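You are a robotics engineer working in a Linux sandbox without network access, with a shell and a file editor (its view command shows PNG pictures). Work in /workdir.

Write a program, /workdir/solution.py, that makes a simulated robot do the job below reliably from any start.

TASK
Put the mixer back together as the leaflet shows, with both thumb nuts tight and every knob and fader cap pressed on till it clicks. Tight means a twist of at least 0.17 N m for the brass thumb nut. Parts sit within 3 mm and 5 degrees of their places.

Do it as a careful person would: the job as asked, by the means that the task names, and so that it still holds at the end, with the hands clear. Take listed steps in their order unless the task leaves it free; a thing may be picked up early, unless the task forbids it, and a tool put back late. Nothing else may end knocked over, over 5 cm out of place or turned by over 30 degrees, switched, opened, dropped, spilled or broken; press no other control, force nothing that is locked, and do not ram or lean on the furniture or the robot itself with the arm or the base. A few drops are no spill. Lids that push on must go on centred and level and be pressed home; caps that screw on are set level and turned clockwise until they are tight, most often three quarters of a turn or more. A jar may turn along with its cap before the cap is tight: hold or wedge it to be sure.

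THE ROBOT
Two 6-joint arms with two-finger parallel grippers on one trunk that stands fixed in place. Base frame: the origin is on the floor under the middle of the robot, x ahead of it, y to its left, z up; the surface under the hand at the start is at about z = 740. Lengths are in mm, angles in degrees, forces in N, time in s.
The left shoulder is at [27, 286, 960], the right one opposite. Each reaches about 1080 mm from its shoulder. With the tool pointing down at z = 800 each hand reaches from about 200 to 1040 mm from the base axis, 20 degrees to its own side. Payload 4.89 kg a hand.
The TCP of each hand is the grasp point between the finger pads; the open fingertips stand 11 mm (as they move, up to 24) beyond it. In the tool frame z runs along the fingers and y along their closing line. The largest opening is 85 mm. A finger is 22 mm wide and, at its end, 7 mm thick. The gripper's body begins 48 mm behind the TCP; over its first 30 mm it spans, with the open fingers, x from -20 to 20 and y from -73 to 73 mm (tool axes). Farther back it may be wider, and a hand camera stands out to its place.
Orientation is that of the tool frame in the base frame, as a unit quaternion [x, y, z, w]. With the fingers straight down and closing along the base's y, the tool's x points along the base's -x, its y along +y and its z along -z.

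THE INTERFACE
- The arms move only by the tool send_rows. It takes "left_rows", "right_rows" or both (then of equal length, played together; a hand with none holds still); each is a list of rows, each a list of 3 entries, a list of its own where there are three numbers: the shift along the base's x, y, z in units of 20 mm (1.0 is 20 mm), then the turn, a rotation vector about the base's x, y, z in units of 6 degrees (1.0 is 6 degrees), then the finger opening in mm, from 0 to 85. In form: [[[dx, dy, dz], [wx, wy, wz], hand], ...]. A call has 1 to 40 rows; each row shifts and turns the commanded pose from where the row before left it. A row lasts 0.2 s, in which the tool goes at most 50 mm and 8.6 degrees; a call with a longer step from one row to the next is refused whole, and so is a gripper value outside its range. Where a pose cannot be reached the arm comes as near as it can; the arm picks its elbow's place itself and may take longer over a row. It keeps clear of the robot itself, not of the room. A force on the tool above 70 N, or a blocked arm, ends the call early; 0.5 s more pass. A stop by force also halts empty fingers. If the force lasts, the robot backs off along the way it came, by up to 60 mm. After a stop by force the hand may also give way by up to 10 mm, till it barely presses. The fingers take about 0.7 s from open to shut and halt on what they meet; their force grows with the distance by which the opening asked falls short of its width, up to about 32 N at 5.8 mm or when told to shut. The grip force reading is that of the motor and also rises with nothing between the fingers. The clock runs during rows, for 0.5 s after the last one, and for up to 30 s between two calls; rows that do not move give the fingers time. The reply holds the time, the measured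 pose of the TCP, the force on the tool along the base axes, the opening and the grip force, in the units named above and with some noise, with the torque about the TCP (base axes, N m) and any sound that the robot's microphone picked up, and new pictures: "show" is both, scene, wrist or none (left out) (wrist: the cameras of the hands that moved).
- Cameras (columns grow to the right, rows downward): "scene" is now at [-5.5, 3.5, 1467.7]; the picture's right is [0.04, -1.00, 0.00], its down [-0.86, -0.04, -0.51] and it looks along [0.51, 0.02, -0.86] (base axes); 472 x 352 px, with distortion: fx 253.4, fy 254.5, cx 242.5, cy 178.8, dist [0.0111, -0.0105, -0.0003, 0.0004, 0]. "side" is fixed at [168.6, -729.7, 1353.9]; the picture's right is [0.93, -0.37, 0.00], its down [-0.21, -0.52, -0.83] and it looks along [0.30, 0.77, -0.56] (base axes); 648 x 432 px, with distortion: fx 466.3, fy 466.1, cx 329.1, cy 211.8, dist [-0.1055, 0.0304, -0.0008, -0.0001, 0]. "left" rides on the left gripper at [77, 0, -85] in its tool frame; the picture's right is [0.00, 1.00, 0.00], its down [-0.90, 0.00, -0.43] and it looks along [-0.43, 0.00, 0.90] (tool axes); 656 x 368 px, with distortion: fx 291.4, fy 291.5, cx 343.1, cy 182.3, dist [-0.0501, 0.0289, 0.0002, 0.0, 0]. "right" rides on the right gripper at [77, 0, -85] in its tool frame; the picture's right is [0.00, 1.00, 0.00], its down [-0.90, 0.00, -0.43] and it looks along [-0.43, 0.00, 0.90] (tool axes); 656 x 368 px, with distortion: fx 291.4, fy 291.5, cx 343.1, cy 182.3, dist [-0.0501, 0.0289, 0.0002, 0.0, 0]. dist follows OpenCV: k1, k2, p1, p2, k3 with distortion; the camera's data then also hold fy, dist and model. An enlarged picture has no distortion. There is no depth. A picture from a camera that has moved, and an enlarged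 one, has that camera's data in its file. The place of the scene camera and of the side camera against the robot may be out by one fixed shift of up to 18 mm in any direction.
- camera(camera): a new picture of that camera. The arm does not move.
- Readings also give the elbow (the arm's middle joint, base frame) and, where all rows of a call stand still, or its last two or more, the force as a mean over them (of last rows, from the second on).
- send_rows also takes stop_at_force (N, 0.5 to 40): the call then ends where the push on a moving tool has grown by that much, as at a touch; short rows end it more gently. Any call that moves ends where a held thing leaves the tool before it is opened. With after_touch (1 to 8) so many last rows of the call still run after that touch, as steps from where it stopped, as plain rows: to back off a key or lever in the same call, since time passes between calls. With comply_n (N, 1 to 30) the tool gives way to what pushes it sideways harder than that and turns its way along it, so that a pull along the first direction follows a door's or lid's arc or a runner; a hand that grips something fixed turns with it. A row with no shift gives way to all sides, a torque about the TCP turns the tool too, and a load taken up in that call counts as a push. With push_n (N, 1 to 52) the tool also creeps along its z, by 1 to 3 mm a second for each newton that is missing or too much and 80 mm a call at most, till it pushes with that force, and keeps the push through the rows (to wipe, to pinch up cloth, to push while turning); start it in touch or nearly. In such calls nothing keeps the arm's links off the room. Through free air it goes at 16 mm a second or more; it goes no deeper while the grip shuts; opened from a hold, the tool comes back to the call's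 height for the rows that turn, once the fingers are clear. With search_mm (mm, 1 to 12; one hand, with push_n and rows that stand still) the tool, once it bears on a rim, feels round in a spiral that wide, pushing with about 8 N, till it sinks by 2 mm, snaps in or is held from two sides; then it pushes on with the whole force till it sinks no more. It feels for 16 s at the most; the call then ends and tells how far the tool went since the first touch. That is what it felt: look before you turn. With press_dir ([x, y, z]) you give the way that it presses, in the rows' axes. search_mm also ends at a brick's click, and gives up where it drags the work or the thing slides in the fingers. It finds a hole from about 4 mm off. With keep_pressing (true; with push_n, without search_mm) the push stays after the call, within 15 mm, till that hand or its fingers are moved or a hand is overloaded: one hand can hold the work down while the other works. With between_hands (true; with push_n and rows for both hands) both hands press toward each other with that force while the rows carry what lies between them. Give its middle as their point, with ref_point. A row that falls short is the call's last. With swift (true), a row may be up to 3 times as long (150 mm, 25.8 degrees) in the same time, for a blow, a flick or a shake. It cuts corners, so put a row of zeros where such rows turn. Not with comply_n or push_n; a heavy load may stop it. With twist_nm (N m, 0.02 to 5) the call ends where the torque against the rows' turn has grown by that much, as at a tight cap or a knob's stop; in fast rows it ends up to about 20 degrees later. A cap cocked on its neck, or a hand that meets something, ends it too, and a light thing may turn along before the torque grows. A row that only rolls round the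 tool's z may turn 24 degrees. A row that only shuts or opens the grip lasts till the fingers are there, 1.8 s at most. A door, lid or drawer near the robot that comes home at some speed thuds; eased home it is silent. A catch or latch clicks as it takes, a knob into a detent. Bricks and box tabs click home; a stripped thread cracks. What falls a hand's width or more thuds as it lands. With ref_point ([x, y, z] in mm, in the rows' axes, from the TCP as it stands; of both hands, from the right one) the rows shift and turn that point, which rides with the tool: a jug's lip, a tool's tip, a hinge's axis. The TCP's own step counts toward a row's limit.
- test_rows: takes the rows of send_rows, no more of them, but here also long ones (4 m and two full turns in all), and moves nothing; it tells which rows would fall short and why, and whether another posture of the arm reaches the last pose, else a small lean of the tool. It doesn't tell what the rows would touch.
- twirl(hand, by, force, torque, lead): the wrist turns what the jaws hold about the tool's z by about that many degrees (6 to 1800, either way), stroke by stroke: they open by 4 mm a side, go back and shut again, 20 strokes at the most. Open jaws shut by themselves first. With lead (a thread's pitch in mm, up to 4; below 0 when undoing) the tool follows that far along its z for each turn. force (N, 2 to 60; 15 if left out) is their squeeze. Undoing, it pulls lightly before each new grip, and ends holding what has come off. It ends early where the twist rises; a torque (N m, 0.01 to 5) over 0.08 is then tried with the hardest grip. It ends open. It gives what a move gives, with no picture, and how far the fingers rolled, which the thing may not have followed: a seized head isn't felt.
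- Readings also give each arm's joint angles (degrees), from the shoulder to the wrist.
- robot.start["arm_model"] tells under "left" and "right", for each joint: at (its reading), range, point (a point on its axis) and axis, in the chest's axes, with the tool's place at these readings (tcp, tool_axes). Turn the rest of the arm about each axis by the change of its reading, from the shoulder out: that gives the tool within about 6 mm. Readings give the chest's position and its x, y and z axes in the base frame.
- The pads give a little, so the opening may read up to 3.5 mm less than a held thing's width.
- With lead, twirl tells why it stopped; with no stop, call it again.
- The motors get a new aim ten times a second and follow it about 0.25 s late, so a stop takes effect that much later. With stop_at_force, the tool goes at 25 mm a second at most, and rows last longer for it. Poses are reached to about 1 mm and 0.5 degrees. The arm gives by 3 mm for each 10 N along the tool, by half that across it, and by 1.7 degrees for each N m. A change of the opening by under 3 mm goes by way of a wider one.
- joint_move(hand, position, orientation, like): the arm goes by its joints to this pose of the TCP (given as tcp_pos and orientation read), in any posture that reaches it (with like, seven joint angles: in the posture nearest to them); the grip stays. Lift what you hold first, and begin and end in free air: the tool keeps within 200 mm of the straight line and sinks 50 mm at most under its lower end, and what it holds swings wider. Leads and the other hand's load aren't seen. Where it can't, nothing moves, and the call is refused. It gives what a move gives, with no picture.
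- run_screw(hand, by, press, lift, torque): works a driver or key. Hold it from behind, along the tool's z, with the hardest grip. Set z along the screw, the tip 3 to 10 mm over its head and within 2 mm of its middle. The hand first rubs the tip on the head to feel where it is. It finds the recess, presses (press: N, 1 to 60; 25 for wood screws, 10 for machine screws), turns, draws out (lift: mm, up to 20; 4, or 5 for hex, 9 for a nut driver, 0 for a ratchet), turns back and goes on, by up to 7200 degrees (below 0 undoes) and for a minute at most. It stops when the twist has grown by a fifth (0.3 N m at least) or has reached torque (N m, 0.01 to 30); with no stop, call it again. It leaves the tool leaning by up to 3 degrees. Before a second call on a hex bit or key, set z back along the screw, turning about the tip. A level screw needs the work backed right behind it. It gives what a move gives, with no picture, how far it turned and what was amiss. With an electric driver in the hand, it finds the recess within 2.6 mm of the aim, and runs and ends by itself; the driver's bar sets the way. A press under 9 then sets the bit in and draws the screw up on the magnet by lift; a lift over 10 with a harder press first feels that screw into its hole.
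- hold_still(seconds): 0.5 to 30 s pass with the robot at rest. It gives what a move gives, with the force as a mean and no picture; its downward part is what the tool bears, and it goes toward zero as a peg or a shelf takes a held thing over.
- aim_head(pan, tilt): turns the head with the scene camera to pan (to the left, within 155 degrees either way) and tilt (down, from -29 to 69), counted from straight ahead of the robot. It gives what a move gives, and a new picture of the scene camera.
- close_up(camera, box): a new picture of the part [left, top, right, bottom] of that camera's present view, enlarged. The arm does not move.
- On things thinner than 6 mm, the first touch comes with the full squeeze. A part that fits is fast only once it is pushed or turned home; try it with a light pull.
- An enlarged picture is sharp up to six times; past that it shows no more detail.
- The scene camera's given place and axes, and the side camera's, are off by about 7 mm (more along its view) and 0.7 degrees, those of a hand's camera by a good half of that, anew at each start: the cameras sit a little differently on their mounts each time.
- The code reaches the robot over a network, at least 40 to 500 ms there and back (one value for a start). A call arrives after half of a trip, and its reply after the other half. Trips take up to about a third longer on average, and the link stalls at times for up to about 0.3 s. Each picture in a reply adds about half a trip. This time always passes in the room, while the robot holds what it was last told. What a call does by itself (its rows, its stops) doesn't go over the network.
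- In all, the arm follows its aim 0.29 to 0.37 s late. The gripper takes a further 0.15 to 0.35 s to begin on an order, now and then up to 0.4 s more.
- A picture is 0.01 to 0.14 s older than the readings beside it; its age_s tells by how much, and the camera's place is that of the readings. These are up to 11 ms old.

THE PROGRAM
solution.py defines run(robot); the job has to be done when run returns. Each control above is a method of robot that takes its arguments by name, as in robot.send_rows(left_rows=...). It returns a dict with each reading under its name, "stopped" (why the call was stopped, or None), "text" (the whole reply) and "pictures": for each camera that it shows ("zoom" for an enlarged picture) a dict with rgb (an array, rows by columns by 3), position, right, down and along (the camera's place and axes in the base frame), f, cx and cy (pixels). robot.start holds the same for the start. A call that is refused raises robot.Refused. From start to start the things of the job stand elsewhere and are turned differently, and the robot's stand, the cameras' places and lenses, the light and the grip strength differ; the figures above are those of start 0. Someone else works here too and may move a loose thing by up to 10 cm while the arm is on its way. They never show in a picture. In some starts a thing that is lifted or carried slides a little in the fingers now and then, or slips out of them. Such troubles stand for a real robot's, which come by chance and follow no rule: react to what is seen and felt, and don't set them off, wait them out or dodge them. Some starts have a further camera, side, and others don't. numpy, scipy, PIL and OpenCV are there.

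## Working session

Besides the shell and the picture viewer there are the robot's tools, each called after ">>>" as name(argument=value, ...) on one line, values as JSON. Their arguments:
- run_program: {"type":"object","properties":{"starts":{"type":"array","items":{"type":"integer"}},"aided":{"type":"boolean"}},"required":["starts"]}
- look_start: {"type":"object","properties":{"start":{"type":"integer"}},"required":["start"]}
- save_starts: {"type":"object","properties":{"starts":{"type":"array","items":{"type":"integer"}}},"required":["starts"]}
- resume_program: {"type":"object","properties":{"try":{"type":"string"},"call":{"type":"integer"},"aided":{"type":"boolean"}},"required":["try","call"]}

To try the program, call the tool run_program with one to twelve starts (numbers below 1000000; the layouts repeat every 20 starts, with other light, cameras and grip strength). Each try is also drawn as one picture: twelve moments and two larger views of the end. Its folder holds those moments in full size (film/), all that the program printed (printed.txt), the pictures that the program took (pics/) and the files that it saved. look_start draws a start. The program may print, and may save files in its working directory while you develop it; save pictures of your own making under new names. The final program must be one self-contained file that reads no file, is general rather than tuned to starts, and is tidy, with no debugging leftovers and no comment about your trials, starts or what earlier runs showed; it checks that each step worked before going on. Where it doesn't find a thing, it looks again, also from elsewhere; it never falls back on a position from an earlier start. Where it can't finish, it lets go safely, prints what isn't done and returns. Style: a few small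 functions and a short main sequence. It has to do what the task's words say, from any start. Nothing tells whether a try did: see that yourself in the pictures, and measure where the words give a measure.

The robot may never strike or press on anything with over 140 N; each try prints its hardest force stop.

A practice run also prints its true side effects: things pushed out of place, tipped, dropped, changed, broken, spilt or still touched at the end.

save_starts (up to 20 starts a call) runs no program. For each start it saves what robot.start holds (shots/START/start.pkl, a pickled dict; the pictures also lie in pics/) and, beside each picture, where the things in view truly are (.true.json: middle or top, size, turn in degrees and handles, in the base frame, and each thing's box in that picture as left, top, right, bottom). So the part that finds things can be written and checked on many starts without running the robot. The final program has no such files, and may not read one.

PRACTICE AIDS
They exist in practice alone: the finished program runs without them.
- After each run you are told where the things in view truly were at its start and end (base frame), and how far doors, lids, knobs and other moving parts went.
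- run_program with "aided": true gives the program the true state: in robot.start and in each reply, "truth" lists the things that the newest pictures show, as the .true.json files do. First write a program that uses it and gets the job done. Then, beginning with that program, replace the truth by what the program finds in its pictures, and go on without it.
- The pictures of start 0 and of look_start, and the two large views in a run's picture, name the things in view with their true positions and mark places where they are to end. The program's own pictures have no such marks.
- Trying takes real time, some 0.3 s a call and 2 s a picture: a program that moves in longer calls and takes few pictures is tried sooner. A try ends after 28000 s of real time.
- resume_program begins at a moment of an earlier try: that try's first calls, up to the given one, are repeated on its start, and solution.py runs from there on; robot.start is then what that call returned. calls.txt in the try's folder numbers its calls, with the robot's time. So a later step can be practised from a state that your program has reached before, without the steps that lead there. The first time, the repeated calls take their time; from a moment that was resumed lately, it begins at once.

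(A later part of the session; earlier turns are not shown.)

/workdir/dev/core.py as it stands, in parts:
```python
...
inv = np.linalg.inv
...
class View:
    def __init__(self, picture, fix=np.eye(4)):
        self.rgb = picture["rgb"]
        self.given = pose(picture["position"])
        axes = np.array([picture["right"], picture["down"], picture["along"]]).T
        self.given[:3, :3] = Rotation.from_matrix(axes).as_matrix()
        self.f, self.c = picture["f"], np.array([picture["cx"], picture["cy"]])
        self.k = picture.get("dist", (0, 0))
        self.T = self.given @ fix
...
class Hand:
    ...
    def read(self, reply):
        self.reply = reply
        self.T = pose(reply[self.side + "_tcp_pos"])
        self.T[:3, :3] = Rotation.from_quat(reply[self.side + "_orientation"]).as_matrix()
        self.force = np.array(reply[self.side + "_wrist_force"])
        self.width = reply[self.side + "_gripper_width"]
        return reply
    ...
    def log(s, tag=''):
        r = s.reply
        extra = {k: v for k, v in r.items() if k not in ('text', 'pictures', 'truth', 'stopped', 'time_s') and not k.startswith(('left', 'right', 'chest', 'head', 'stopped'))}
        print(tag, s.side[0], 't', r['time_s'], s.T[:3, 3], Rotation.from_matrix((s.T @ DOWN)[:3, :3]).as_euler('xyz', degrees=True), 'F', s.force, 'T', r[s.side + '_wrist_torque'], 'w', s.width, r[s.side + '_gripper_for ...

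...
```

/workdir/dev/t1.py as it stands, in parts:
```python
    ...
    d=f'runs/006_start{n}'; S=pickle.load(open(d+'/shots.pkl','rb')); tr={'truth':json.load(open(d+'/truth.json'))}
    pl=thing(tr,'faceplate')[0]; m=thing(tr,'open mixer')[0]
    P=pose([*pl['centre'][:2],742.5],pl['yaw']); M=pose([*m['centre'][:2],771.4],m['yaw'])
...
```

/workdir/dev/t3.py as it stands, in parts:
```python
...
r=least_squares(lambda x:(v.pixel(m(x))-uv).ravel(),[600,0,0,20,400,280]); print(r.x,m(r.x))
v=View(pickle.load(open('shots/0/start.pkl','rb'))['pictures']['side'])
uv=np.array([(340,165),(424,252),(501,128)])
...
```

View /workdir/pics/a.png

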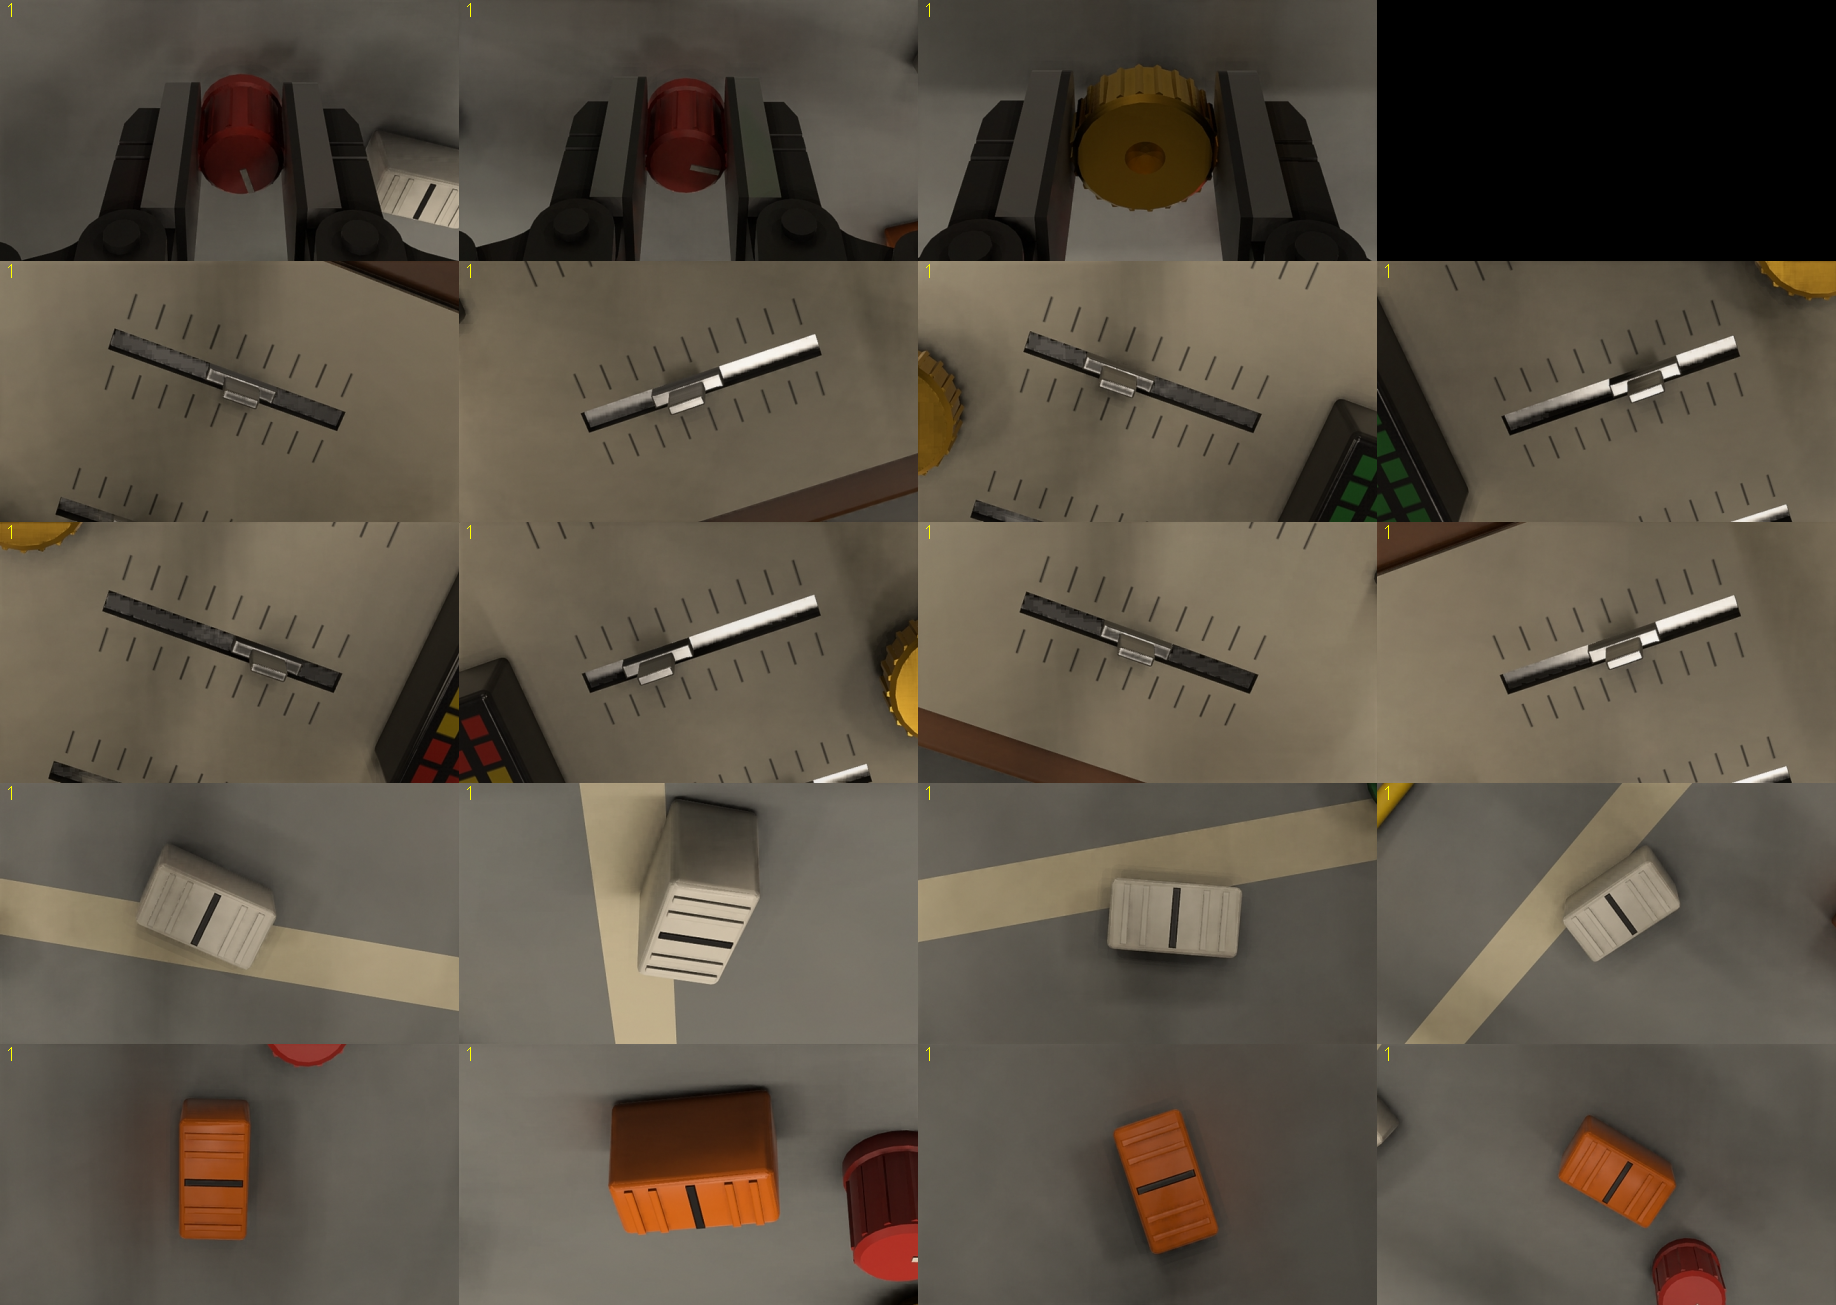

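```bash
cd /workdir; cat > dev/main.py <<'E'
"""Puts the mixer back together: faceplate, two thumb nuts, twelve knobs, four fader caps.

Poses are 4x4 matrices in the base frame (mm, degrees). The mixer's frame lies on top of
the fitted faceplate, with y from the faders to the knobs. A small part's frame is at the
middle of its foot, with y along a knob's pointer or a cap's long side.
"""
from collections import namedtuple
from itertools import product

import cv2
import numpy as np
from numpy.linalg import inv, norm
from scipy.optimize import least_squares
from scipy.spatial.transform import Rotation

# The mixer and its parts, in the mixer's frame.
COLUMNS = (-57.0, -19.0, 19.0, 57.0)
ROWS = {"red": 76.5, "blue": 43.5, "green": 10.5}
FADERS = (("white", -65.0), ("orange", -72.7), ("orange", -59.2), ("white", -68.8))
SEATS = ([("brass", 0.0, -110.5), ("brass", 0.0, 110.5)]
         + [(colour, x, y) for colour, y in ROWS.items() for x in COLUMNS]
         + [(colour, x, y) for x, (colour, y) in zip(COLUMNS, FADERS)])
HOLES = np.array([(x, y, 0.0) for _, x, y in SEATS[:14]])
PADS = np.array([(-72.4 + 38.13 * i, -82.9 + 46.55 * j, 0.0) for j in range(5) for i in range(4)])
CASE, BOARD_DEPTH, CASE_HEIGHT = (192, 260), 14.8, 47.0
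BRIDGE = (0.0, -23.5, 11.0)
Kind = namedtuple("Kind", "name width length height stripe area")
NUT = Kind("thumb nut", 25.0, 25.0, 14.0, 0.0, (400, 900))
KNOB = Kind("knob", 17.0, 17.0, 18.0, 5.9, (170, 650))
CAP = Kind("fader cap", 13.0, 24.0, 16.4, 11.0, (200, 850))
KINDS = {"brass": NUT, "red": KNOB, "blue": KNOB, "green": KNOB, "orange": CAP, "white": CAP}
HUES = {"brass": (46, 19), "red": (-2, 13), "orange": (23, 12), "green": (130, 40), "blue": (218, 25)}
POINTER_OFFSET = 3.9
TIGHT = 0.25

# The bench and the robot.
BENCH = 740.0
TRAVEL = 107.0
PAD = 15.0
REACH = (275.0, 905.0)


class Stuck(Exception):
    """A step that could not be done."""


# ---------------------------------------------------------------- geometry

def pose(xyz=(0, 0, 0), yaw=0.0, pitch=0.0, roll=0.0):
    T = np.eye(4)
    T[:3, :3] = Rotation.from_euler("ZYX", [yaw, pitch, roll], degrees=True).as_matrix()
    T[:3, 3] = xyz
    return T


DOWN = pose(pitch=180)
CAMERA = pose((77, 0, -85), pitch=-25.55) @ pose(yaw=90)


def angles(T):
    return Rotation.from_matrix(T[:3, :3]).as_euler("ZYX", degrees=True)


def put(T, points):
    points = np.asarray(points, float)
    return points @ T[:3, :points.shape[-1]].T + T[:3, 3]


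def wrap(angle, period=360.0):
    return (angle + period / 2) % period - period / 2


def raised(T, dz):
    return pose((0, 0, dz)) @ T


def tool(xyz, yaw=0.0, lean=0.0):
    """Fingers down at xyz, or leaning away from the camera's side."""
    return pose(xyz, yaw, -lean) @ DOWN


def pinch(xyz, yaw=0.0, lean=0.0):
    """The tool's pose with the ends of its pads round xyz."""
    return tool(xyz, yaw, lean) @ pose((0, 0, -PAD))


def corners(T, sx, sy, height=0.0):
    return put(T, list(product((-sx / 2, sx / 2), (-sy / 2, sy / 2), (0, height))))


# ---------------------------------------------------------------- pictures

class View:
    """A picture with its camera; fix corrects the camera's given pose."""

    def __init__(self, picture, fix=np.eye(4)):
        self.rgb, self.f = picture["rgb"], picture["f"]
        self.centre = np.array([picture["cx"], picture["cy"]])
        self.size = np.array(self.rgb.shape[1::-1])
        self.dist = picture.get("dist", (0, 0))
        self.given = pose(picture["position"])
        axes = np.array([picture[axis] for axis in ("right", "down", "along")]).T
        self.given[:3, :3] = Rotation.from_matrix(axes).as_matrix()
        self.T = self.given @ fix

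    def pixel(self, points, camera=None):
        q = put(inv(self.T if camera is None else camera), points)
        xy = q[..., :2] / np.maximum(q[..., 2:], 1e-3)
        r2 = np.minimum((xy ** 2).sum(-1, keepdims=True), 2.0)
        return xy * (1 + self.dist[0] * r2 + self.dist[1] * r2 ** 2) * self.f + self.centre

    def flat(self, T, sx, sy, step):
        """The plane z = 0 of T as seen from above: colours, where it is seen, and coordinates."""
        axes = [np.arange(-round(s / 2 / step), round(s / 2 / step) + 1) * step for s in (sx, sy)]
        grid = np.stack(np.meshgrid(*axes), -1)
        uv = self.pixel(put(T, grid)).astype(np.float32)
        image = cv2.remap(self.rgb, uv, None, cv2.INTER_CUBIC, borderMode=cv2.BORDER_REPLICATE)
        return image.astype(np.float32), ((uv > 0) & (uv < self.size - 1)).all(-1), grid


def blur(image, sigma):
    return cv2.GaussianBlur(image, (0, 0), sigma)


def morph(image, operation, width, height=None):
    kernel = cv2.getStructuringElement(cv2.MORPH_RECT, (int(width) | 1, int(height or width) | 1))
    return cv2.morphologyEx(image.astype(np.float32), operation, kernel)


def colour_mask(image, seen, colour):
    """Where the picture has that colour, with its plain surfaces taken as grey."""
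    image = blur(image, 1.0)
    plain = seen & (np.ptp(image, axis=-1) < 0.35 * image.max(-1)) & (image.max(-1) > 35)
    image = image / (np.median(image[plain], axis=0) if plain.any() else np.float32(128))
    hue, saturation, value = cv2.split(cv2.cvtColor(image, cv2.COLOR_RGB2HSV))
    if colour == "white":
        blue = image[..., 2]
        return seen & (saturation < 0.22) & (blue > 1.2 * morph(blur(blue, 3), cv2.MORPH_OPEN, 55))
    middle, spread = HUES[colour]
    return seen & (abs(wrap(hue - middle)) < spread) & (saturation > 0.36) & (value > 0.12)


def blobs(mask, grid, gap):
    """Middle, area, sides and turn of each patch of a mask, bridging gaps of that size."""
    step = grid[0, 1, 0] - grid[0, 0, 0]
    mask = morph(morph(mask, cv2.MORPH_CLOSE, gap / step), cv2.MORPH_OPEN, gap / step)
    for contour in cv2.findContours(mask.astype(np.uint8), cv2.RETR_EXTERNAL, cv2.CHAIN_APPROX_SIMPLE)[0]:
        outline = (cv2.convexHull(contour) * step + grid[0, 0]).astype(np.float32)
        moments, (_, sides, turn) = cv2.moments(outline), cv2.minAreaRect(outline)
        if moments["m00"] > 0:
            middle = np.array([moments["m10"], moments["m01"], 0]) / moments["m00"]
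            yield middle, moments["m00"], sorted(sides), turn + 90 * (sides[0] > sides[1])


def board_score(image, step):
    """High on the board's yellow pads, low on its blue ones."""
    yellow = np.log(image[..., 0] + 15) - np.log(image[..., 2] + 15)
    return blur(yellow, 1.5 / step) - blur(yellow, 3 / step)


def plate_score(image, step):
    """High in the middle of the faceplate's holes."""
    n = int(7 / step)
    r = np.hypot(*np.mgrid[-n:n + 1, -n:n + 1]) * step - 4.6
    ring = r * np.exp(-0.5 * (r / 0.8) ** 2)
    ring = np.where(ring > 0, ring / ring[ring > 0].sum(), -ring / ring[ring < 0].sum())
    return cv2.filter2D(np.log(image[..., :2].mean(-1) + 10), -1, ring.astype(np.float32))


Pattern = namedtuple("Pattern", "score marks against least")
BOARD = Pattern(board_score, PADS, PADS + (0, 15.5, 0), 0.04)
PLATE = Pattern(plate_score, HOLES, HOLES[2:] + (19, 16.5, 0), 0.1)


def align(view, pattern, T, spread, turns):
    """The pose, within spread of T and at one of the turns, at which the pattern shows best."""
    image, seen, grid = view.flat(T, 2 * spread + 280, 2 * spread + 280, 1.0)
    score = blur(np.clip(pattern.score(image, 1.0) * seen / pattern.least, -2, 2), 1.0)
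    best, n = (-np.inf, T), 2 * spread + 1
    for turn in turns:
        total = 0
        for points, sign in ((pattern.marks, 1), (pattern.against, -0.5)):
            for x, y, _ in np.round(put(pose(yaw=turn), points) + 140).astype(int):
                total = total + sign * score[y:y + n, x:x + n]
        if total.max() > best[0]:
            y, x = np.unravel_index(total.argmax(), total.shape)
            best = total.max(), T @ pose((x - spread, y - spread, 0), turn)
    return best[1]


def marks(view, pattern, T):
    """Pairs of a mark and its pixel, for the marks that show near their places."""
    step, n, found = 0.3, 12, []
    image, seen, grid = view.flat(T, 170, 250, step)
    score = pattern.score(image, step) * morph(seen, cv2.MORPH_ERODE, 10 / step)
    for mark in pattern.marks:
        x, y = np.round((mark[:2] - grid[0, 0]) / step).astype(int) - n
        patch = score[y:y + 2 * n + 1, x:x + 2 * n + 1]
        i, j = np.unravel_index(patch.argmax(), patch.shape)
        if 0 < min(i, j) and max(i, j) < 2 * n and patch[i, j] > pattern.least:
            fine = [(a - c) / min(2 * (a - 2 * b + c), -1e-9) for a, b, c in (patch[i, j - 1:j + 2], patch[i - 1:i + 2, j])]
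            found.append(np.r_[mark, view.pixel(put(T, grid[y + i, x + j] + step * np.array(fine)))])
    return np.reshape(found, (-1, 5))


def fit(sights, T, tilt=False, camera=False):
    """The pose, and the camera's correction, that explain the marks; None if too few agree."""
    def unpack(x):
        return T @ pose(x[:3], *x[3:6]), pose(x[6:9], *x[9:])

    def errors(x):
        P, fix = unpack(x)
        misses = [view.pixel(put(P, m[:, :3]), view.given @ fix if camera else None) - m[:, 3:] for view, m in sights]
        return np.r_[np.concatenate(misses).ravel(), x * stiffness]

    stiffness = np.r_[[0.005] * 4, [0.02 if tilt else 100] * 2, [0.05] * 3, [0.3] * 3]
    result = least_squares(errors, np.zeros(12), loss="soft_l1", f_scale=0.5)
    result = least_squares(errors, result.x, loss="cauchy", f_scale=0.5)
    agreeing = (norm(result.fun[:-12].reshape(-1, 2), axis=1) < 2).sum()
    return unpack(result.x) if agreeing >= 7 * len(sights) else (None, None)


def locate(view, pattern, T, spread, turns, tilt=False):
    T = align(view, pattern, T, spread, turns)
    for _ in range(2):
        if T is not None:
            T = fit([(view, marks(view, pattern, T))], T, tilt)[0]
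    return T


def find_stripe(view, kind, T, spread, turns):
    """The pose of a knob or cap near T, from the stripe on its top."""
    step, offset = 0.2, POINTER_OFFSET * (kind is KNOB)
    image, seen, grid = view.flat(T @ pose((0, 0, kind.height)), 2 * spread + 20, 2 * spread + 20, step)
    shade = np.log(blur(image, 1).min(-1) + 8) if kind is KNOB else -np.log(blur(image, 1).max(-1) + 8)
    thin = morph(shade, cv2.MORPH_TOPHAT, 3 / step) * seen
    local, best = np.stack(np.meshgrid(*[np.arange(-40, 41) * step] * 2), -1), (0.0, T)

    def in_stripe(points, P, margin):
        x, y, _ = np.moveaxis(put(inv(P), points), -1, 0)
        along, across = (y - offset, x) if kind is KNOB else (x, y)
        return (abs(along) < kind.stripe / 2 + margin) & (abs(across) < 0.6 + margin)

    for turn in turns:
        core, rim = (in_stripe(local, pose(yaw=turn), margin) for margin in (0, 1))
        kernel = core / core.sum() - (rim & ~core) / (rim & ~core).sum()
        score = cv2.filter2D(thin, -1, kernel.astype(np.float32)) * (norm(grid, axis=-1) < spread)
        if score.max() > best[0]:
            best = score.max(), pose((*grid.reshape(-1, 2)[score.argmax()], 0), turn)
    contrast, P = best
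    if contrast < 0.12:
        return None
    near = in_stripe(grid, P, 0.7)
    weights = np.clip(thin[near] / np.median(thin[in_stripe(grid, P, -0.3)]) - 0.35, 0, 0.3)
    middle = np.average(grid[near], axis=0, weights=weights)
    spreads, axes = np.linalg.eigh(np.cov(grid[near].T, aweights=weights))
    if abs(np.sqrt(12 * spreads[1]) / kind.stripe - 1) > 0.25:
        return None
    turn = np.degrees(np.arctan2(axes[1, 1], axes[0, 1])) - 90 * (kind is KNOB)
    turn = angles(P)[0] + wrap(turn - angles(P)[0], 180)
    return T @ pose((*middle, 0), turn) @ pose((0, -offset, 0))


def find_patches(view, colour, T, size, step):
    """Poses on the plane of T where a patch has the colour and size of such a part."""
    kind = KINDS[colour]
    image, seen, grid = view.flat(T @ pose((0, 0, 14 if colour == "white" else 9.5)), size, size, step)
    inside = morph(seen, cv2.MORPH_ERODE, kind.width / step)
    for middle, area, (short, long), _ in blobs(colour_mask(image, seen, colour), grid, 3.0):
        x, y = ((middle[:2] - grid[0, 0]) / step).astype(int)
        if kind.area[0] < area < kind.area[1] and short > 0.8 * kind.width and long < 45 and inside[y, x]:
            yield T @ pose(middle)


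def measure(view, colour, T, spread=5.0):
    """The exact pose of a part that should be near T, or None."""
    if KINDS[colour] is not NUT:
        return find_stripe(view, KINDS[colour], T, spread, range(-30, 31, 10))
    return next((P for P in find_patches(view, colour, T, 70, 0.2) if norm((P - T)[:3, 3]) < spread), None)


def find_parts(view, table):
    """The colours and poses of the parts that stand on the table in a picture."""
    for colour, kind in KINDS.items():
        for T in find_patches(view, colour, table, 600, 0.6):
            if kind is not NUT:
                T = find_stripe(view, kind, T, 3.0 if kind is KNOB else 6.0, range(0, 360 if kind is KNOB else 180, 12))
            if T is not None:
                yield colour, T


def find_cards(view, table, beyond):
    """Points along the foot of the white cards that stand at the back of the bench."""
    image, seen, grid = view.flat(table, 600, 600, 2.0)
    light = np.log(image[..., 0] + 10)
    rise = light - np.roll(morph(light, cv2.MORPH_DILATE, 5, 1), 7, axis=1)
    edge = morph((rise > 0.2) * morph(seen, cv2.MORPH_ERODE, 21, 1), cv2.MORPH_OPEN, 1, 19)
    points = put(table, grid)
    edge = edge * (points[..., 0] > beyond)
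    return np.array([row[hits.argmax()] for row, hits in zip(points[::3], edge[::3]) if hits.any()]).reshape(-1, 3)


# ---------------------------------------------------------------- the hands

class Hand:
    """One arm with its gripper and camera, and the mixer's pose as that arm measures it."""

    def __init__(self, robot, side):
        start = robot.start
        self.robot, self.side = robot, side
        self.shoulder = np.add(start["chest position"], start["arm_model"][side]["point"][0])
        self.lens = View(start["pictures"][side])
        self.fix, self.mixer, self.opening = np.eye(4), None, 85.0
        self.read(start)

    def read(self, reply):
        self.T = pose(reply[self.side + "_tcp_pos"])
        self.T[:3, :3] = Rotation.from_quat(reply[self.side + "_orientation"]).as_matrix()
        self.width = reply[self.side + "_gripper_width"]
        return reply

    @property
    def table(self):
        return self.mixer[2, 3] - CASE_HEIGHT

    def send(self, rows, **options):
        return self.read(self.robot.send_rows(**{self.side + "_rows": rows}, **options))

    def move(self, *goals, step=45.0, **options):
        """Goes through the poses in straight lines; the reply tells whether it was stopped."""
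        states = [np.r_[T[:3, 3], angles(T @ DOWN)] for T in (self.T, *goals)]
        path = [states[0]]
        for a, b in zip(states, states[1:]):
            n = int(max(norm((b - a)[:3]) / step, abs(b - a)[3:].sum() / 8.4)) + 1
            path.extend(np.linspace(a, b, n + 1)[1:])
        path = np.array(path)
        turns = Rotation.from_euler("ZYX", path[:, 3:], degrees=True)
        turns = (turns[1:] * turns[:-1].inv()).as_rotvec(degrees=True) / 6
        rows = [[d.tolist(), w.tolist(), self.opening] for d, w in zip(np.diff(path[:, :3], axis=0) / 20, turns)]
        for i in range(0, len(rows), 40):
            reply = self.send(rows[i:i + 40], **options)
            if reply["stopped"]:
                break
        return reply

    def grip(self, opening):
        self.opening = float(opening)
        return self.send([[[0, 0, 0], [0, 0, 0], self.opening]])

    def settle(self, goal):
        for _ in range(4):
            self.move(goal)
            if norm((self.T - goal)[:2, 3]) < 0.6:
                break

    def travel(self, goal, step=45.0):
        """Up, across and to the goal, staying in front of the cards except to reach in or out."""
        height, limit = self.table + TRAVEL, self.mixer[0, 3] + 110
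        up, over = (raised(T, max(0, height - T[2, 3])) for T in (self.T, goal))
        out, back = (pose((min(0, limit - T[0, 3]), 0, 0)) @ T for T in (up, over))
        near = norm((up - over)[:2, 3]) < 30 and norm((up - over)[:3, :3]) < 0.5
        return self.move(up, *(() if near else (out, back)), over, step=step)

    def park(self):
        aside = self.shoulder + (360, np.copysign(180, self.shoulder[1]), 160)
        if norm(self.T[:3, 3] - aside) > 20:
            if self.mixer is not None:
                self.travel(tool((min(self.T[0, 3], self.mixer[0, 3]), self.T[1, 3], max(self.T[2, 3], 950))))
            self.move(tool(aside))

    def reaches(self, T):
        wrist = put(T, (0, 0, -242)) - self.shoulder
        other = wrist + (0, 2 * self.shoulder[1], 0)
        yaw = np.degrees(np.arctan2(-T[0, 1], T[1, 1]))
        return (norm(wrist) < REACH[1] and min(norm(wrist[:2]), norm(other[:2]) - 100) > REACH[0]
                and abs(yaw) <= 120 and abs(yaw - np.degrees(np.arctan2(wrist[1], wrist[0]))) < 145)

    def viewpoint(self, target, distance, yaw=0.0, lean=0.0):
        """The reachable pose most like the one asked for, from which the camera sees the target."""
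        options = product(range(-90, 91, 15), range(-35, 46, 5))
        for y, l in sorted(options, key=lambda o: abs(o[0] - yaw) + 3 * abs(o[1] - lean)):
            T = tool((0, 0, 0), y, l)
            T[:3, 3] = target - put(T @ CAMERA, np.array([0, -0.12, 1]) * distance)
            if self.reaches(T):
                return T
        return None

    def look(self, points):
        """An enlarged picture of what lies between the points."""
        uv = self.lens.pixel(points, self.T @ CAMERA @ self.fix)
        box = np.r_[np.clip(uv.min(0), 0, self.lens.size - 20), np.clip(uv.max(0), 20, self.lens.size)]
        return View(self.robot.close_up(camera=self.side, box=box.astype(int).tolist())["pictures"]["zoom"], self.fix)

    def look_from(self, T, size, distance, yaw=0.0, lean=0.0):
        """A picture of the area of that size round T, or None if the arm cannot get it."""
        place = self.viewpoint(T[:3, 3], distance, yaw, lean)
        if place is None:
            return None
        self.opening = 85.0
        self.travel(place)
        self.grip(85)
        return self.look(corners(T, *size))


# ---------------------------------------------------------------- the mixer and its faceplate

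def spot_mixer(robot):
    """The mixer's rough pose, give or take half a turn, from the head camera."""
    plane = pose((700, 0, BENCH + CASE_HEIGHT - BOARD_DEPTH))
    for pan, tilt in ((None, None), (0, 50), (30, 50), (-30, 50), (0, 35)):
        reply = robot.camera(camera="scene") if pan is None else robot.aim_head(pan=pan, tilt=tilt)
        image, seen, grid = View(reply["pictures"]["scene"]).flat(plane, 1100, 1400, 2.0)
        for middle, area, (short, long), turn in blobs(colour_mask(image, seen, "green"), grid, 18):
            if 130 < short < 200 and 190 < long < 280 and area > 0.8 * short * long:
                return plane @ pose(middle + (0, 0, BOARD_DEPTH), turn)
    raise Stuck("the mixer is not in sight")


def measure_mixer(hand, mixer):
    """Measures the mixer's pose, and how the hand's camera sits, on the pads of the open board."""
    hand.mixer, sights = mixer, []
    board = raised(mixer, -BOARD_DEPTH)
    for yaw, lean, distance in ((0, 15, 330), (75, 5, 260), (0, -25, 280), (-75, 5, 260), (30, 25, 260), (-30, -10, 260)):
        view = hand.look_from(board, (170, 220) if sights else (230, 290), distance, yaw, lean)
        turns = (0,) if sights else np.r_[-9:10:1.5, 171:190:1.5]
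        found = locate(view, BOARD, board, 16 if sights else 45, turns, tilt=True) if view else None
        if found is not None:
            board = pose((*found[:2, 3], board[2, 3]), angles(found)[0])
            sights.append((view, marks(view, BOARD, found)))
        if len(sights) >= 4:
            fitted, fix = fit(sights, board, camera=True)
            if fitted is not None:
                hand.mixer, hand.fix = raised(fitted, BOARD_DEPTH), fix
                return
    raise Stuck("the mixer's board could not be measured")


def reaches_seats(hand):
    return all(hand.reaches(tool(put(hand.mixer, (x, y, TRAVEL - CASE_HEIGHT)))) for _, x, y in SEATS)


def pull_closer(hand):
    """Slides the mixer a little toward the robot by its near stud."""
    stud = min(put(hand.mixer, HOLES[:2]), key=lambda p: p[0]) + (0, 0, 7)
    hand.opening = 25.0
    hand.travel(pinch(stud))
    hand.move(pinch(stud), stop_at_force=10)
    hand.grip(0)
    shift = pose((-44, 0, 0))
    hand.move(shift @ hand.T, step=4)
    hand.grip(25)
    measure_mixer(hand, shift @ hand.mixer)


def find_plate(hand):
    """Looks for the loose faceplate on the bench round the mixer."""
    for offset in ((0, 230), (0, 330), (100, 200), (-120, 200), (-100, 0), (0, -230)):
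        area = pose((*(hand.mixer[:2, 3] + offset), hand.table + 3))
        view = hand.look_from(area, (330, 380), 400)
        plate = locate(view, PLATE, area, 130, np.arange(0, 360, 2.0), tilt=True) if view else None
        if plate is not None:
            return plate
    raise Stuck("the faceplate is not in sight")


def see_plate(hand, plate):
    """The faceplate's exact pose if it is near the one given, else None."""
    return locate(hand.look(corners(plate, 150, 235)), PLATE, plate, 12, range(-8, 9, 2), tilt=True)


def take_plate(hand):
    """Grips the faceplate by its meter bridge; gives its pose in the tool's frame, or None."""
    plate = find_plate(hand)
    turn = min((0, 180), key=lambda t: max(abs(wrap(angles(T)[0] + t)) for T in (plate, hand.mixer)))
    grasp = pinch(BRIDGE, turn)
    hand.opening = 40.0
    hand.travel(plate @ grasp)
    plate = see_plate(hand, plate)
    if plate is None:
        return None
    hand.move(raised(plate @ grasp, 25))
    hand.move(plate @ grasp, stop_at_force=10)
    hand.grip(0)
    if not 12 < hand.width < 20:
        hand.grip(40)
        return None
    return inv(grasp)


def fit_plate(hand):
    """Lays the faceplate over the shafts and studs; tells whether it lies flat in its place."""
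    held = take_plate(hand)
    if held is None:
        return False
    origin = hand.T @ held
    above = raised(hand.mixer, 40)
    turning = above[:3, 3] - (60, 0, 0)
    lifted = raised(origin, above[2, 3] - origin[2, 3])
    route = (lifted, pose(turning, angles(origin)[0]), pose(turning, angles(above)[0]), above)
    hand.move(*(T @ inv(held) for T in route), step=20)
    plate = see_plate(hand, hand.T @ held) if hand.width > 10 else None
    if plate is not None:
        held = inv(hand.T) @ plate
        hand.settle(raised(hand.mixer, 17) @ inv(held))
        for force in (5, 10):
            hand.move(raised(hand.mixer, -1.5) @ inv(held), step=3, stop_at_force=force)
            if (hand.T @ held)[2, 3] < hand.mixer[2, 3] + 2:
                hand.grip(40)
                hand.travel(hand.T)
                plate = see_plate(hand, hand.mixer)
                return plate is not None and norm((plate - hand.mixer)[:3, 3]) < 3
    if hand.width > 10:
        hand.move(*(T @ inv(held) for T in route[::-1]), step=20)
        hand.move(origin @ inv(held), stop_at_force=6)
    hand.grip(40)
    return False


# ---------------------------------------------------------------- the small parts

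class Part:
    def __init__(self, colour, T):
        self.colour, self.kind, self.T = colour, KINDS[colour], T


class Bench:
    """What is known to lie round the mixer, and which hand is at work."""

    def __init__(self, robot):
        self.left, self.right = Hand(robot, "left"), Hand(robot, "right")
        self.parts, self.fitted, self.spots, self.cards = [], [], [], np.zeros((0, 3))

    def use(self, hand):
        (self.left if hand is self.right else self.right).park()
        return hand

    def scan(self, xy, yaw=0.0):
        """Looks at one stretch of the bench and notes the parts and cards on it."""
        table = pose((*xy, self.right.table))
        hand = self.right if self.right.viewpoint(table[:3, 3], 400, yaw, -15) is not None else self.left
        view = self.use(hand).look_from(table @ pose(yaw=yaw), (240, 400), 400, yaw, -15)
        if view is None:
            return
        feet = find_cards(view, table, hand.mixer[0, 3] + 90)
        self.cards = np.vstack([self.cards, [p for p in feet if not self.on_mixer(p, 25)] or feet[:0]])
        for colour, T in find_parts(view, table):
            if not self.on_mixer(T[:3, 3], 5):
                self.parts = [p for p in self.parts if norm((p.T - T)[:2, 3]) > 14] + [Part(colour, T)]
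        self.parts = [p for p in self.parts if not self.on_card(p.T[:3, 3])]

    def survey(self, yaw=0.0):
        for offset in ((-170, 20), (-170, -290), (20, -290), (200, -290), (200, 20), (20, 250)):
            self.scan(self.right.mixer[:2, 3] + offset, yaw)
        places = np.array([p.T[:3, 3] for p in self.parts]).reshape(-1, 3)
        self.spots.extend((a + b) / 2 for i, a in enumerate(places) for b in places[i:])

    def on_mixer(self, point, margin):
        return (abs(put(inv(self.right.mixer), point)[:2]) < np.array(CASE) / 2 + margin).all()

    def on_card(self, point):
        return ((abs(self.cards[:, 1] - point[1]) < 8) & (self.cards[:, 0] < point[0] - 20)).any()

    def obstacles(self, without=None):
        """Balls (x, y, z, radius) that stand for the case, the cards and the parts."""
        rim = [(x, y) for x in np.linspace(-96, 96, 17) for y in np.linspace(-130, 130, 21) if abs(x) > 95 or abs(y) > 129]
        case = [(x, y, z) for x, y in rim for z in (0, -25)] + [(x, y, 20) for x in (-31, -15, 0, 15, 31) for y in (-31, -16)]
        cards = [self.cards + (0.55 * h, 0, h) for h in range(0, 261, 20)]
        points = np.vstack([put(self.right.mixer, case), *cards])
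        balls = [np.r_[put(p.T, (0, 0, 10)), p.kind.length / 2] for p in self.parts + self.fitted if p is not without]
        return np.vstack([np.c_[points, np.zeros(len(points))], *balls])


def room(T, opening, obstacles):
    """How well the gripper at T clears the obstacles: 0 with room to spare, less the tighter it is."""
    near = obstacles[norm(obstacles[:, :2] - T[:2, 3], axis=1) < 190]
    points = put(inv(T), near[:, :3])[:, None]
    middles = np.array([(0, 0, 7), (0, 0, -29), (0, 0, -120), (65, 0, -90)])
    halves = np.array([(11, opening / 2 + 8, 17), (18, opening / 2 + 26, 19), (40, 60, 72), (42, 45, 30)])
    beyond = abs(points - middles) - halves
    gaps = norm(np.maximum(beyond, 0), axis=-1) + np.minimum(beyond.max(-1), 0) - near[:, 3:]
    return min(0.0, gaps.min(initial=np.inf) - 8)


Grasp = namedtuple("Grasp", "hand part local width goal")


def grasps(hand, part, leans):
    """The ways to hold a part, as the tool's pose in the part's frame and the width held."""
    turns = range(0, 360, 90 if part.kind is CAP else 6)
    for turn, lean in product(turns, leans):
        local = pinch((0, 0, 13 + 6 * np.sin(np.radians(abs(lean)))), turn, lean)
        if hand.reaches(part.T @ local) and hand.reaches(raised(part.T @ local, 80)):
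            yield local, part.kind.width if turn % 180 else part.kind.length


def plan(bench, parts, seat):
    """The best way to bring one of the parts to its seat, or else to a spot with more room."""
    direct, staged = [], []
    for hand, part in product((bench.right, bench.left), parts):
        obstacles, goal = bench.obstacles(part), hand.mixer @ seat
        for local, width in grasps(hand, part, (0, -20, 20, -35, 35)):
            start, lean = part.T @ local, 1 - abs(local[2, 2])
            score = room(start, width + 12, obstacles) - 3 * (hand is bench.left) - 20 * lean + start[1, 1]
            staged.append((score, Grasp(hand, part, local, width, None)))
            for turn in {NUT: (angles(inv(goal) @ tool((0, 0, 0)) @ inv(local))[0],), KNOB: (0,), CAP: (0, 180)}[part.kind]:
                end = goal @ pose(yaw=turn) @ local
                if lean < 0.01 and score > -8 - 3 * (hand is bench.left) and hand.reaches(raised(end, 35)):
                    bonus = end[1, 1] + 0.3 * room(end, width + 6, obstacles) + 2 * (width == part.kind.width)
                    direct.append((score + bonus, Grasp(hand, part, local, width, goal @ pose(yaw=turn))))
    if not staged:
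        raise Stuck("no hand reaches the %s %s" % (parts[0].colour, parts[0].kind.name))
    return max(direct or staged, key=lambda option: option[0])[1]


def free_spot(bench, grasp, seat):
    """A roomy place on the bench for the held part, from which a hand can take it to its seat."""
    obstacles = bench.obstacles(grasp.part)
    fitters = [hand for hand in (bench.right, bench.left) if hand.reaches(tool(put(hand.mixer @ seat, (0, 0, 60))))]
    best = (-np.inf, grasp.part.T)
    for spot in bench.spots:
        T = pose((*spot[:2], grasp.hand.table), angles(grasp.part.T)[0])
        usable = all(grasp.hand.reaches(raised(T @ grasp.local, dz)) for dz in (0, 80)) and not bench.on_mixer(spot, 30)
        if usable and any(hand.reaches(tool(spot + (0, 0, TRAVEL))) for hand in fitters):
            space = min(60, (norm(obstacles[:, :2] - spot[:2], axis=1) - obstacles[:, 3]).min())
            score = space + 5 * room(T @ grasp.local, grasp.width + 12, obstacles) - 0.02 * norm((T - grasp.part.T)[:2, 3])
            best = max(best, (score, T), key=lambda option: option[0])
    return best[1]


def take(bench, grasp):
    """Picks the part up; gives its pose in the tool's frame, or None if it is not there."""
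    hand, part = bench.use(grasp.hand), grasp.part
    hand.opening = grasp.width + 12
    hand.travel(part.T @ grasp.local)
    guess = raised(part.T, hand.table - part.T[2, 3])
    T = measure(hand.look(corners(guess, 50, 50, 18)), part.colour, guess, 7.0)
    if T is None:
        return None
    part.T = T
    hand.move(raised(T @ grasp.local, 20), step=20)
    hand.move(T @ grasp.local, step=5, stop_at_force=8)
    if norm((hand.T - T @ grasp.local)[:3, 3]) > 4:
        return None
    hand.grip(0)
    if abs(hand.width - grasp.width) > 3:
        hand.grip(grasp.width + 12)
        return None
    held = inv(hand.T) @ T
    held[1, 3] = 0
    return held


def set_down(hand, held, T, opening):
    hand.travel(T @ inv(held), step=20)
    hand.move(raised(T, 15) @ inv(held), step=20)
    hand.move(raised(T, -2) @ inv(held), step=3, stop_at_force=4)
    hand.grip(opening)


def screw_on(hand, held, goal):
    """Sets the nut on its stud and turns it till it is tight."""
    hand.move(goal @ inv(held), step=2, stop_at_force=4)
    if (hand.T @ held)[2, 3] > goal[2, 3] + 9:
        hand.send([[[0, 0, 0], [0, 0, 0], 0]], push_n=8, search_mm=4)
    if (hand.T @ held)[2, 3] > goal[2, 3] + 9:
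        return False
    for _ in range(6):
        reply = hand.read(hand.robot.twirl(hand=hand.side, by=1800, force=15, torque=TIGHT, lead=1.0))
        hand.opening = hand.width
        if reply["stopped"]:
            return "torque asked for" in reply["stopped"]
    return False


def press_on(hand, held, goal):
    """Presses a knob or cap onto its shaft or lever till it clicks."""
    heard = str(hand.move(raised(goal, -1) @ inv(held), step=2, stop_at_force=10).get("heard"))
    if "snap" not in heard and (hand.T @ held)[2, 3] > goal[2, 3] + 5:
        heard += str(hand.send([[[0, 0, 0], [0, 0, 0], 0]], push_n=15, search_mm=4).get("heard"))
    if "snap" not in heard and (hand.T @ held)[2, 3] < goal[2, 3] + 5:
        heard += str(hand.move(raised(hand.T, -10), step=2, stop_at_force=25).get("heard"))
    return "snap" in heard


def fit_held(hand, grasp, held):
    """Brings the held part over its seat, checks how it is held, and fastens it."""
    colour, goal = grasp.part.colour, grasp.goal
    hand.travel(goal @ inv(held), step=20)
    T = measure(hand.look(corners(hand.T @ held, 40, 40, 18)), colour, hand.T @ held) if hand.width > 8 else None
    if T is None or norm((T - hand.T @ held)[:3, 3]) > 2:
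        return False
    held = inv(hand.T) @ T
    hand.settle(raised(goal, 16) @ inv(held))
    return (screw_on if grasp.part.kind is NUT else press_on)(hand, held, goal)


def fit_part(bench, colour, seat):
    """Fetches a part of that colour and fastens it at its seat."""
    yaws = [0, 60, -60]
    for _ in range(10):
        parts = [p for p in bench.parts if p.colour == colour]
        if not parts and yaws:
            bench.survey(yaws.pop(0))
            continue
        if not parts:
            return False
        grasp = plan(bench, parts, seat)
        hand, part = grasp.hand, grasp.part
        held = take(bench, grasp)
        if held is None:
            bench.parts.remove(part)
            bench.scan(part.T[:2, 3])
        elif grasp.goal is not None and fit_held(hand, grasp, held):
            hand.grip(grasp.width + 7)
            hand.travel(hand.T)
            T = measure(hand.look(corners(grasp.goal, 40, 40, 18)), colour, grasp.goal)
            bench.parts.remove(part)
            bench.fitted.append(Part(colour, grasp.goal))
            return T is not None and norm((T - grasp.goal)[:3, 3]) < 3
        elif hand.opening == 0 and hand.width > 8:
            part.T = free_spot(bench, grasp, seat)
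            set_down(hand, held, part.T, grasp.width + 12)
        else:
            bench.parts.remove(part)
    return False


# ---------------------------------------------------------------- the job

def assemble(robot, bench, undone):
    left, right = bench.left, bench.right
    left.park()
    right.park()
    measure_mixer(left, spot_mixer(robot))
    if not reaches_seats(left):
        pull_closer(left)
    measure_mixer(bench.use(right), left.mixer)
    if not any(fit_plate(bench.use(left)) for _ in range(5)):
        raise Stuck("the faceplate does not go on")
    undone.remove("faceplate")
    for seat in SEATS:
        if fit_part(bench, seat[0], pose((*seat[1:], 0))):
            undone.remove(seat)


def run(robot):
    bench, undone = Bench(robot), ["faceplate", *SEATS]
    try:
        assemble(robot, bench, undone)
    except (Stuck, robot.Refused) as trouble:
        print("Stopped:", trouble)
    for hand in (bench.left, bench.right):
        hand.park()
    print("Not done: %s" % undone if undone else "The mixer is together.")
E
cat > dev/t4.py <<'E'
import sys,time,pickle,json
exec(open('dev/main.py').read())
np.set_printoptions(suppress=True,linewidth=170,precision=2)
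L=json.load(open('dev/layouts.json'))
class R:
    def __init__(s,st): s.st=st
    def camera(s,camera): return s.st
    def aim_head(s,**k): print('  aim'); return s.st
for s in range(20):
    st=pickle.load(open(f'shots/{s}/start.pkl','rb')); m=[t for t in L[str(s)] if t['name']=='open mixer'][0]
    try:
        M=spot_mixer(R(st)); print(s,M[:2,3]-m['centre'][:2],round(wrap(angles(M)[0]-m['yaw'],180),1))
    except Stuck as e: print(s,e); continue
    if not 1<=s<=12: continue
    S=pickle.load(open(f'runs/006_start{s}/shots.pkl','rb'))
    for x in S:
        t=time.time()
        if x['tag']=='mixer':
            v=View(x['pic']); T=locate(v,BOARD,raised(M,-BOARD_DEPTH),45,np.r_[-9:10:1.5,171:190:1.5],True)
            print('   board',None if T is None else (T[:3,3]-m['centre'],angles(T),len(marks(v,BOARD,T))),round(time.time()-t,1))
    p=[t for t in L[str(s)] if 'faceplate' in t['name']][0]
    v=View([x for x in S if x['tag']=='plate'][0]['pic']); t=time.time(); T=locate(v,PLATE,pose((M[0,3],M[1,3]+230,743)),130,np.arange(0,360,2.),True)
    print('   plate',None if T is None else (T[:3,3]-p['centre'],angles(T)-[p['yaw'],0,0],len(marks(v,PLATE,T))),round(time.time()-t,1))
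E
python3 dev/t4.py
```

```text
0 [0.94 9.97] 0.1
1 [ 8.74 -2.99] 0.0
   board (array([-5.43,  0.83,  5.2 ]), array([-89.92,  -0.37,  -0.26]), 19) 0.2
   board (array([0.6 , 2.39, 6.06]), array([-89.91,   0.47,  -0.5 ]), 20) 0.2
   plate (array([-6.1 ,  0.77, -3.46]), array([ 0.44, -0.59, -1.06]), 14) 0.4
2 [ 9.69 14.01] 0.4
   board (array([ 2.26, -2.57, -0.92]), array([-87.59,  -0.46,   0.31]), 18) 0.2
   board (array([-2.13, -3.4 , -0.42]), array([-87.52,  -0.06,  -0.25]), 17) 0.2
   plate (array([ 2.3 , -2.06, -9.36]), array([ 0.28, -0.59, -0.39]), 14) 0.4
3 [11.34 -5.01] -0.7
   board (array([-4.34, -0.14,  4.13]), array([-92.05,  -0.41,   0.28]), 19) 0.2
   board (array([-0.79,  1.68,  4.36]), array([-91.99,   0.  ,  -0.28]), 20) 0.2
   plate (array([-4.34, -0.16, -5.46]), array([-0.25, -0.44, -0.29]), 14) 0.4
4 [-15.03   1.83] 0.0
   board (array([-4.67,  2.25,  2.01]), array([-90.24,   0.21,  -0.02]), 19) 0.2
   board (array([1.28, 4.12, 2.98]), array([-90.28,   0.27,   0.04]), 18) 0.2
   plate (array([-1.36,  2.96, -7.67]), array([-0.42, -0.22,  0.86]), 14) 0.4
5 [9.65 2.37] 1.0
   board (array([-7.2 , -1.31,  9.2 ]), array([-90.65,  -0.24,   0.01]), 19) 0.2
   board (array([43.11,  4.89,  9.33]), array([-90.54,   0.39,  -0.4 ]), 14) 0.2
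   plate (array([-6.77,  0.08,  0.22]), array([-0.5 , -0.52, -0.61]), 14) 0.4
6 [  4.75 -11.16] -0.6
   board (array([-1.41,  3.88,  3.51]), array([-91.89,   0.29,   0.45]), 18) 0.2
   board (array([0.98, 1.5 , 4.31]), array([-91.9 ,  -0.11,   0.32]), 18) 0.2
   plate (array([-1.14,  4.36, -6.05]), array([0.28, 0.49, 0.04]), 14) 0.4
7 [ 1.14 -6.29] 0.0
   board (array([-7.38, -2.15,  7.29]), array([-89.97,  -0.04,  -0.04]), 18) 0.2
   board (array([-6.34,  5.4 ,  8.1 ]), array([-89.94,   0.36,  -0.09]), 16) 0.2
   plate (array([-4.15, -1.98, -2.08]), array([-0.4 , -0.08,  1.03]), 14) 0.4
8 [9.67 2.86] 0.0
   board (array([ 3.1 , -1.19, -1.95]), array([-89.99,  -0.29,   0.12]), 19) 0.2
   board (array([ 0.48, -4.7 , -1.33]), array([-90.01,   0.2 ,  -0.21]), 20) 0.2
   plate (array([  3.29,  -0.28, -11.24]), array([ 0.2 , -0.19, -0.53]), 14) 0.4
9 [-0.27  4.01] 0.6
   board (array([-2.42,  1.25,  7.59]), array([-85.77,   0.05,   0.68]), 19) 0.2
   board (array([-0.77,  2.73,  8.13]), array([-85.76,  -0.38,   0.02]), 18) 0.2
   plate (array([-2.83,  1.65, -1.97]), array([-0.37,  0.24,  0.23]), 14) 0.4
10 [-3.9  13.63] -0.5
   board (array([-2.23,  4.43, -0.13]), array([-90.9 ,  -0.27,   0.06]), 19) 0.2
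   board (array([3.63, 3.  , 0.21]), array([-90.9 ,   0.15,  -0.33]), 20) 0.2
   plate (array([ -2.74,   4.34, -10.51]), array([ 0.53, -0.43, -0.22]), 14) 0.4
11 [0.59 0.95] -0.0
   board (array([ 5.22, -1.32, -4.04]), array([89.74,  0.38, -0.4 ]), 19) 0.2
   board (array([ 1.92, -4.94, -3.45]), array([89.71,  0.43,  0.17]), 19) 0.2
   plate (array([  2.66,  -1.28, -13.33]), array([ 0.25, -0.81, -0.07]), 14) 0.4
12 [  8.82 -12.2 ] 0.0
   board (array([-1.64, -0.48, -9.01]), array([-90.19,  -0.55,   0.55]), 19) 0.2
   board (array([44.79, -1.33, -9.43]), array([-90.1 ,  -0.12,  -0.16]), 14) 0.2
   plate (array([ -2.05,  -0.01, -17.46]), array([-0.26, -0.13, -0.32]), 14) 0.4
13 [ 3.32 -4.91] 2.0
14 [11.02 -3.09] -1.0
15 [0.23 4.23] -1.0
16 [27.25  5.18] 0.0
17 [13.37  7.32] -0.7
18 [  0.16 -12.88] 0.0
19 [20.34 -1.88] -0.2
```

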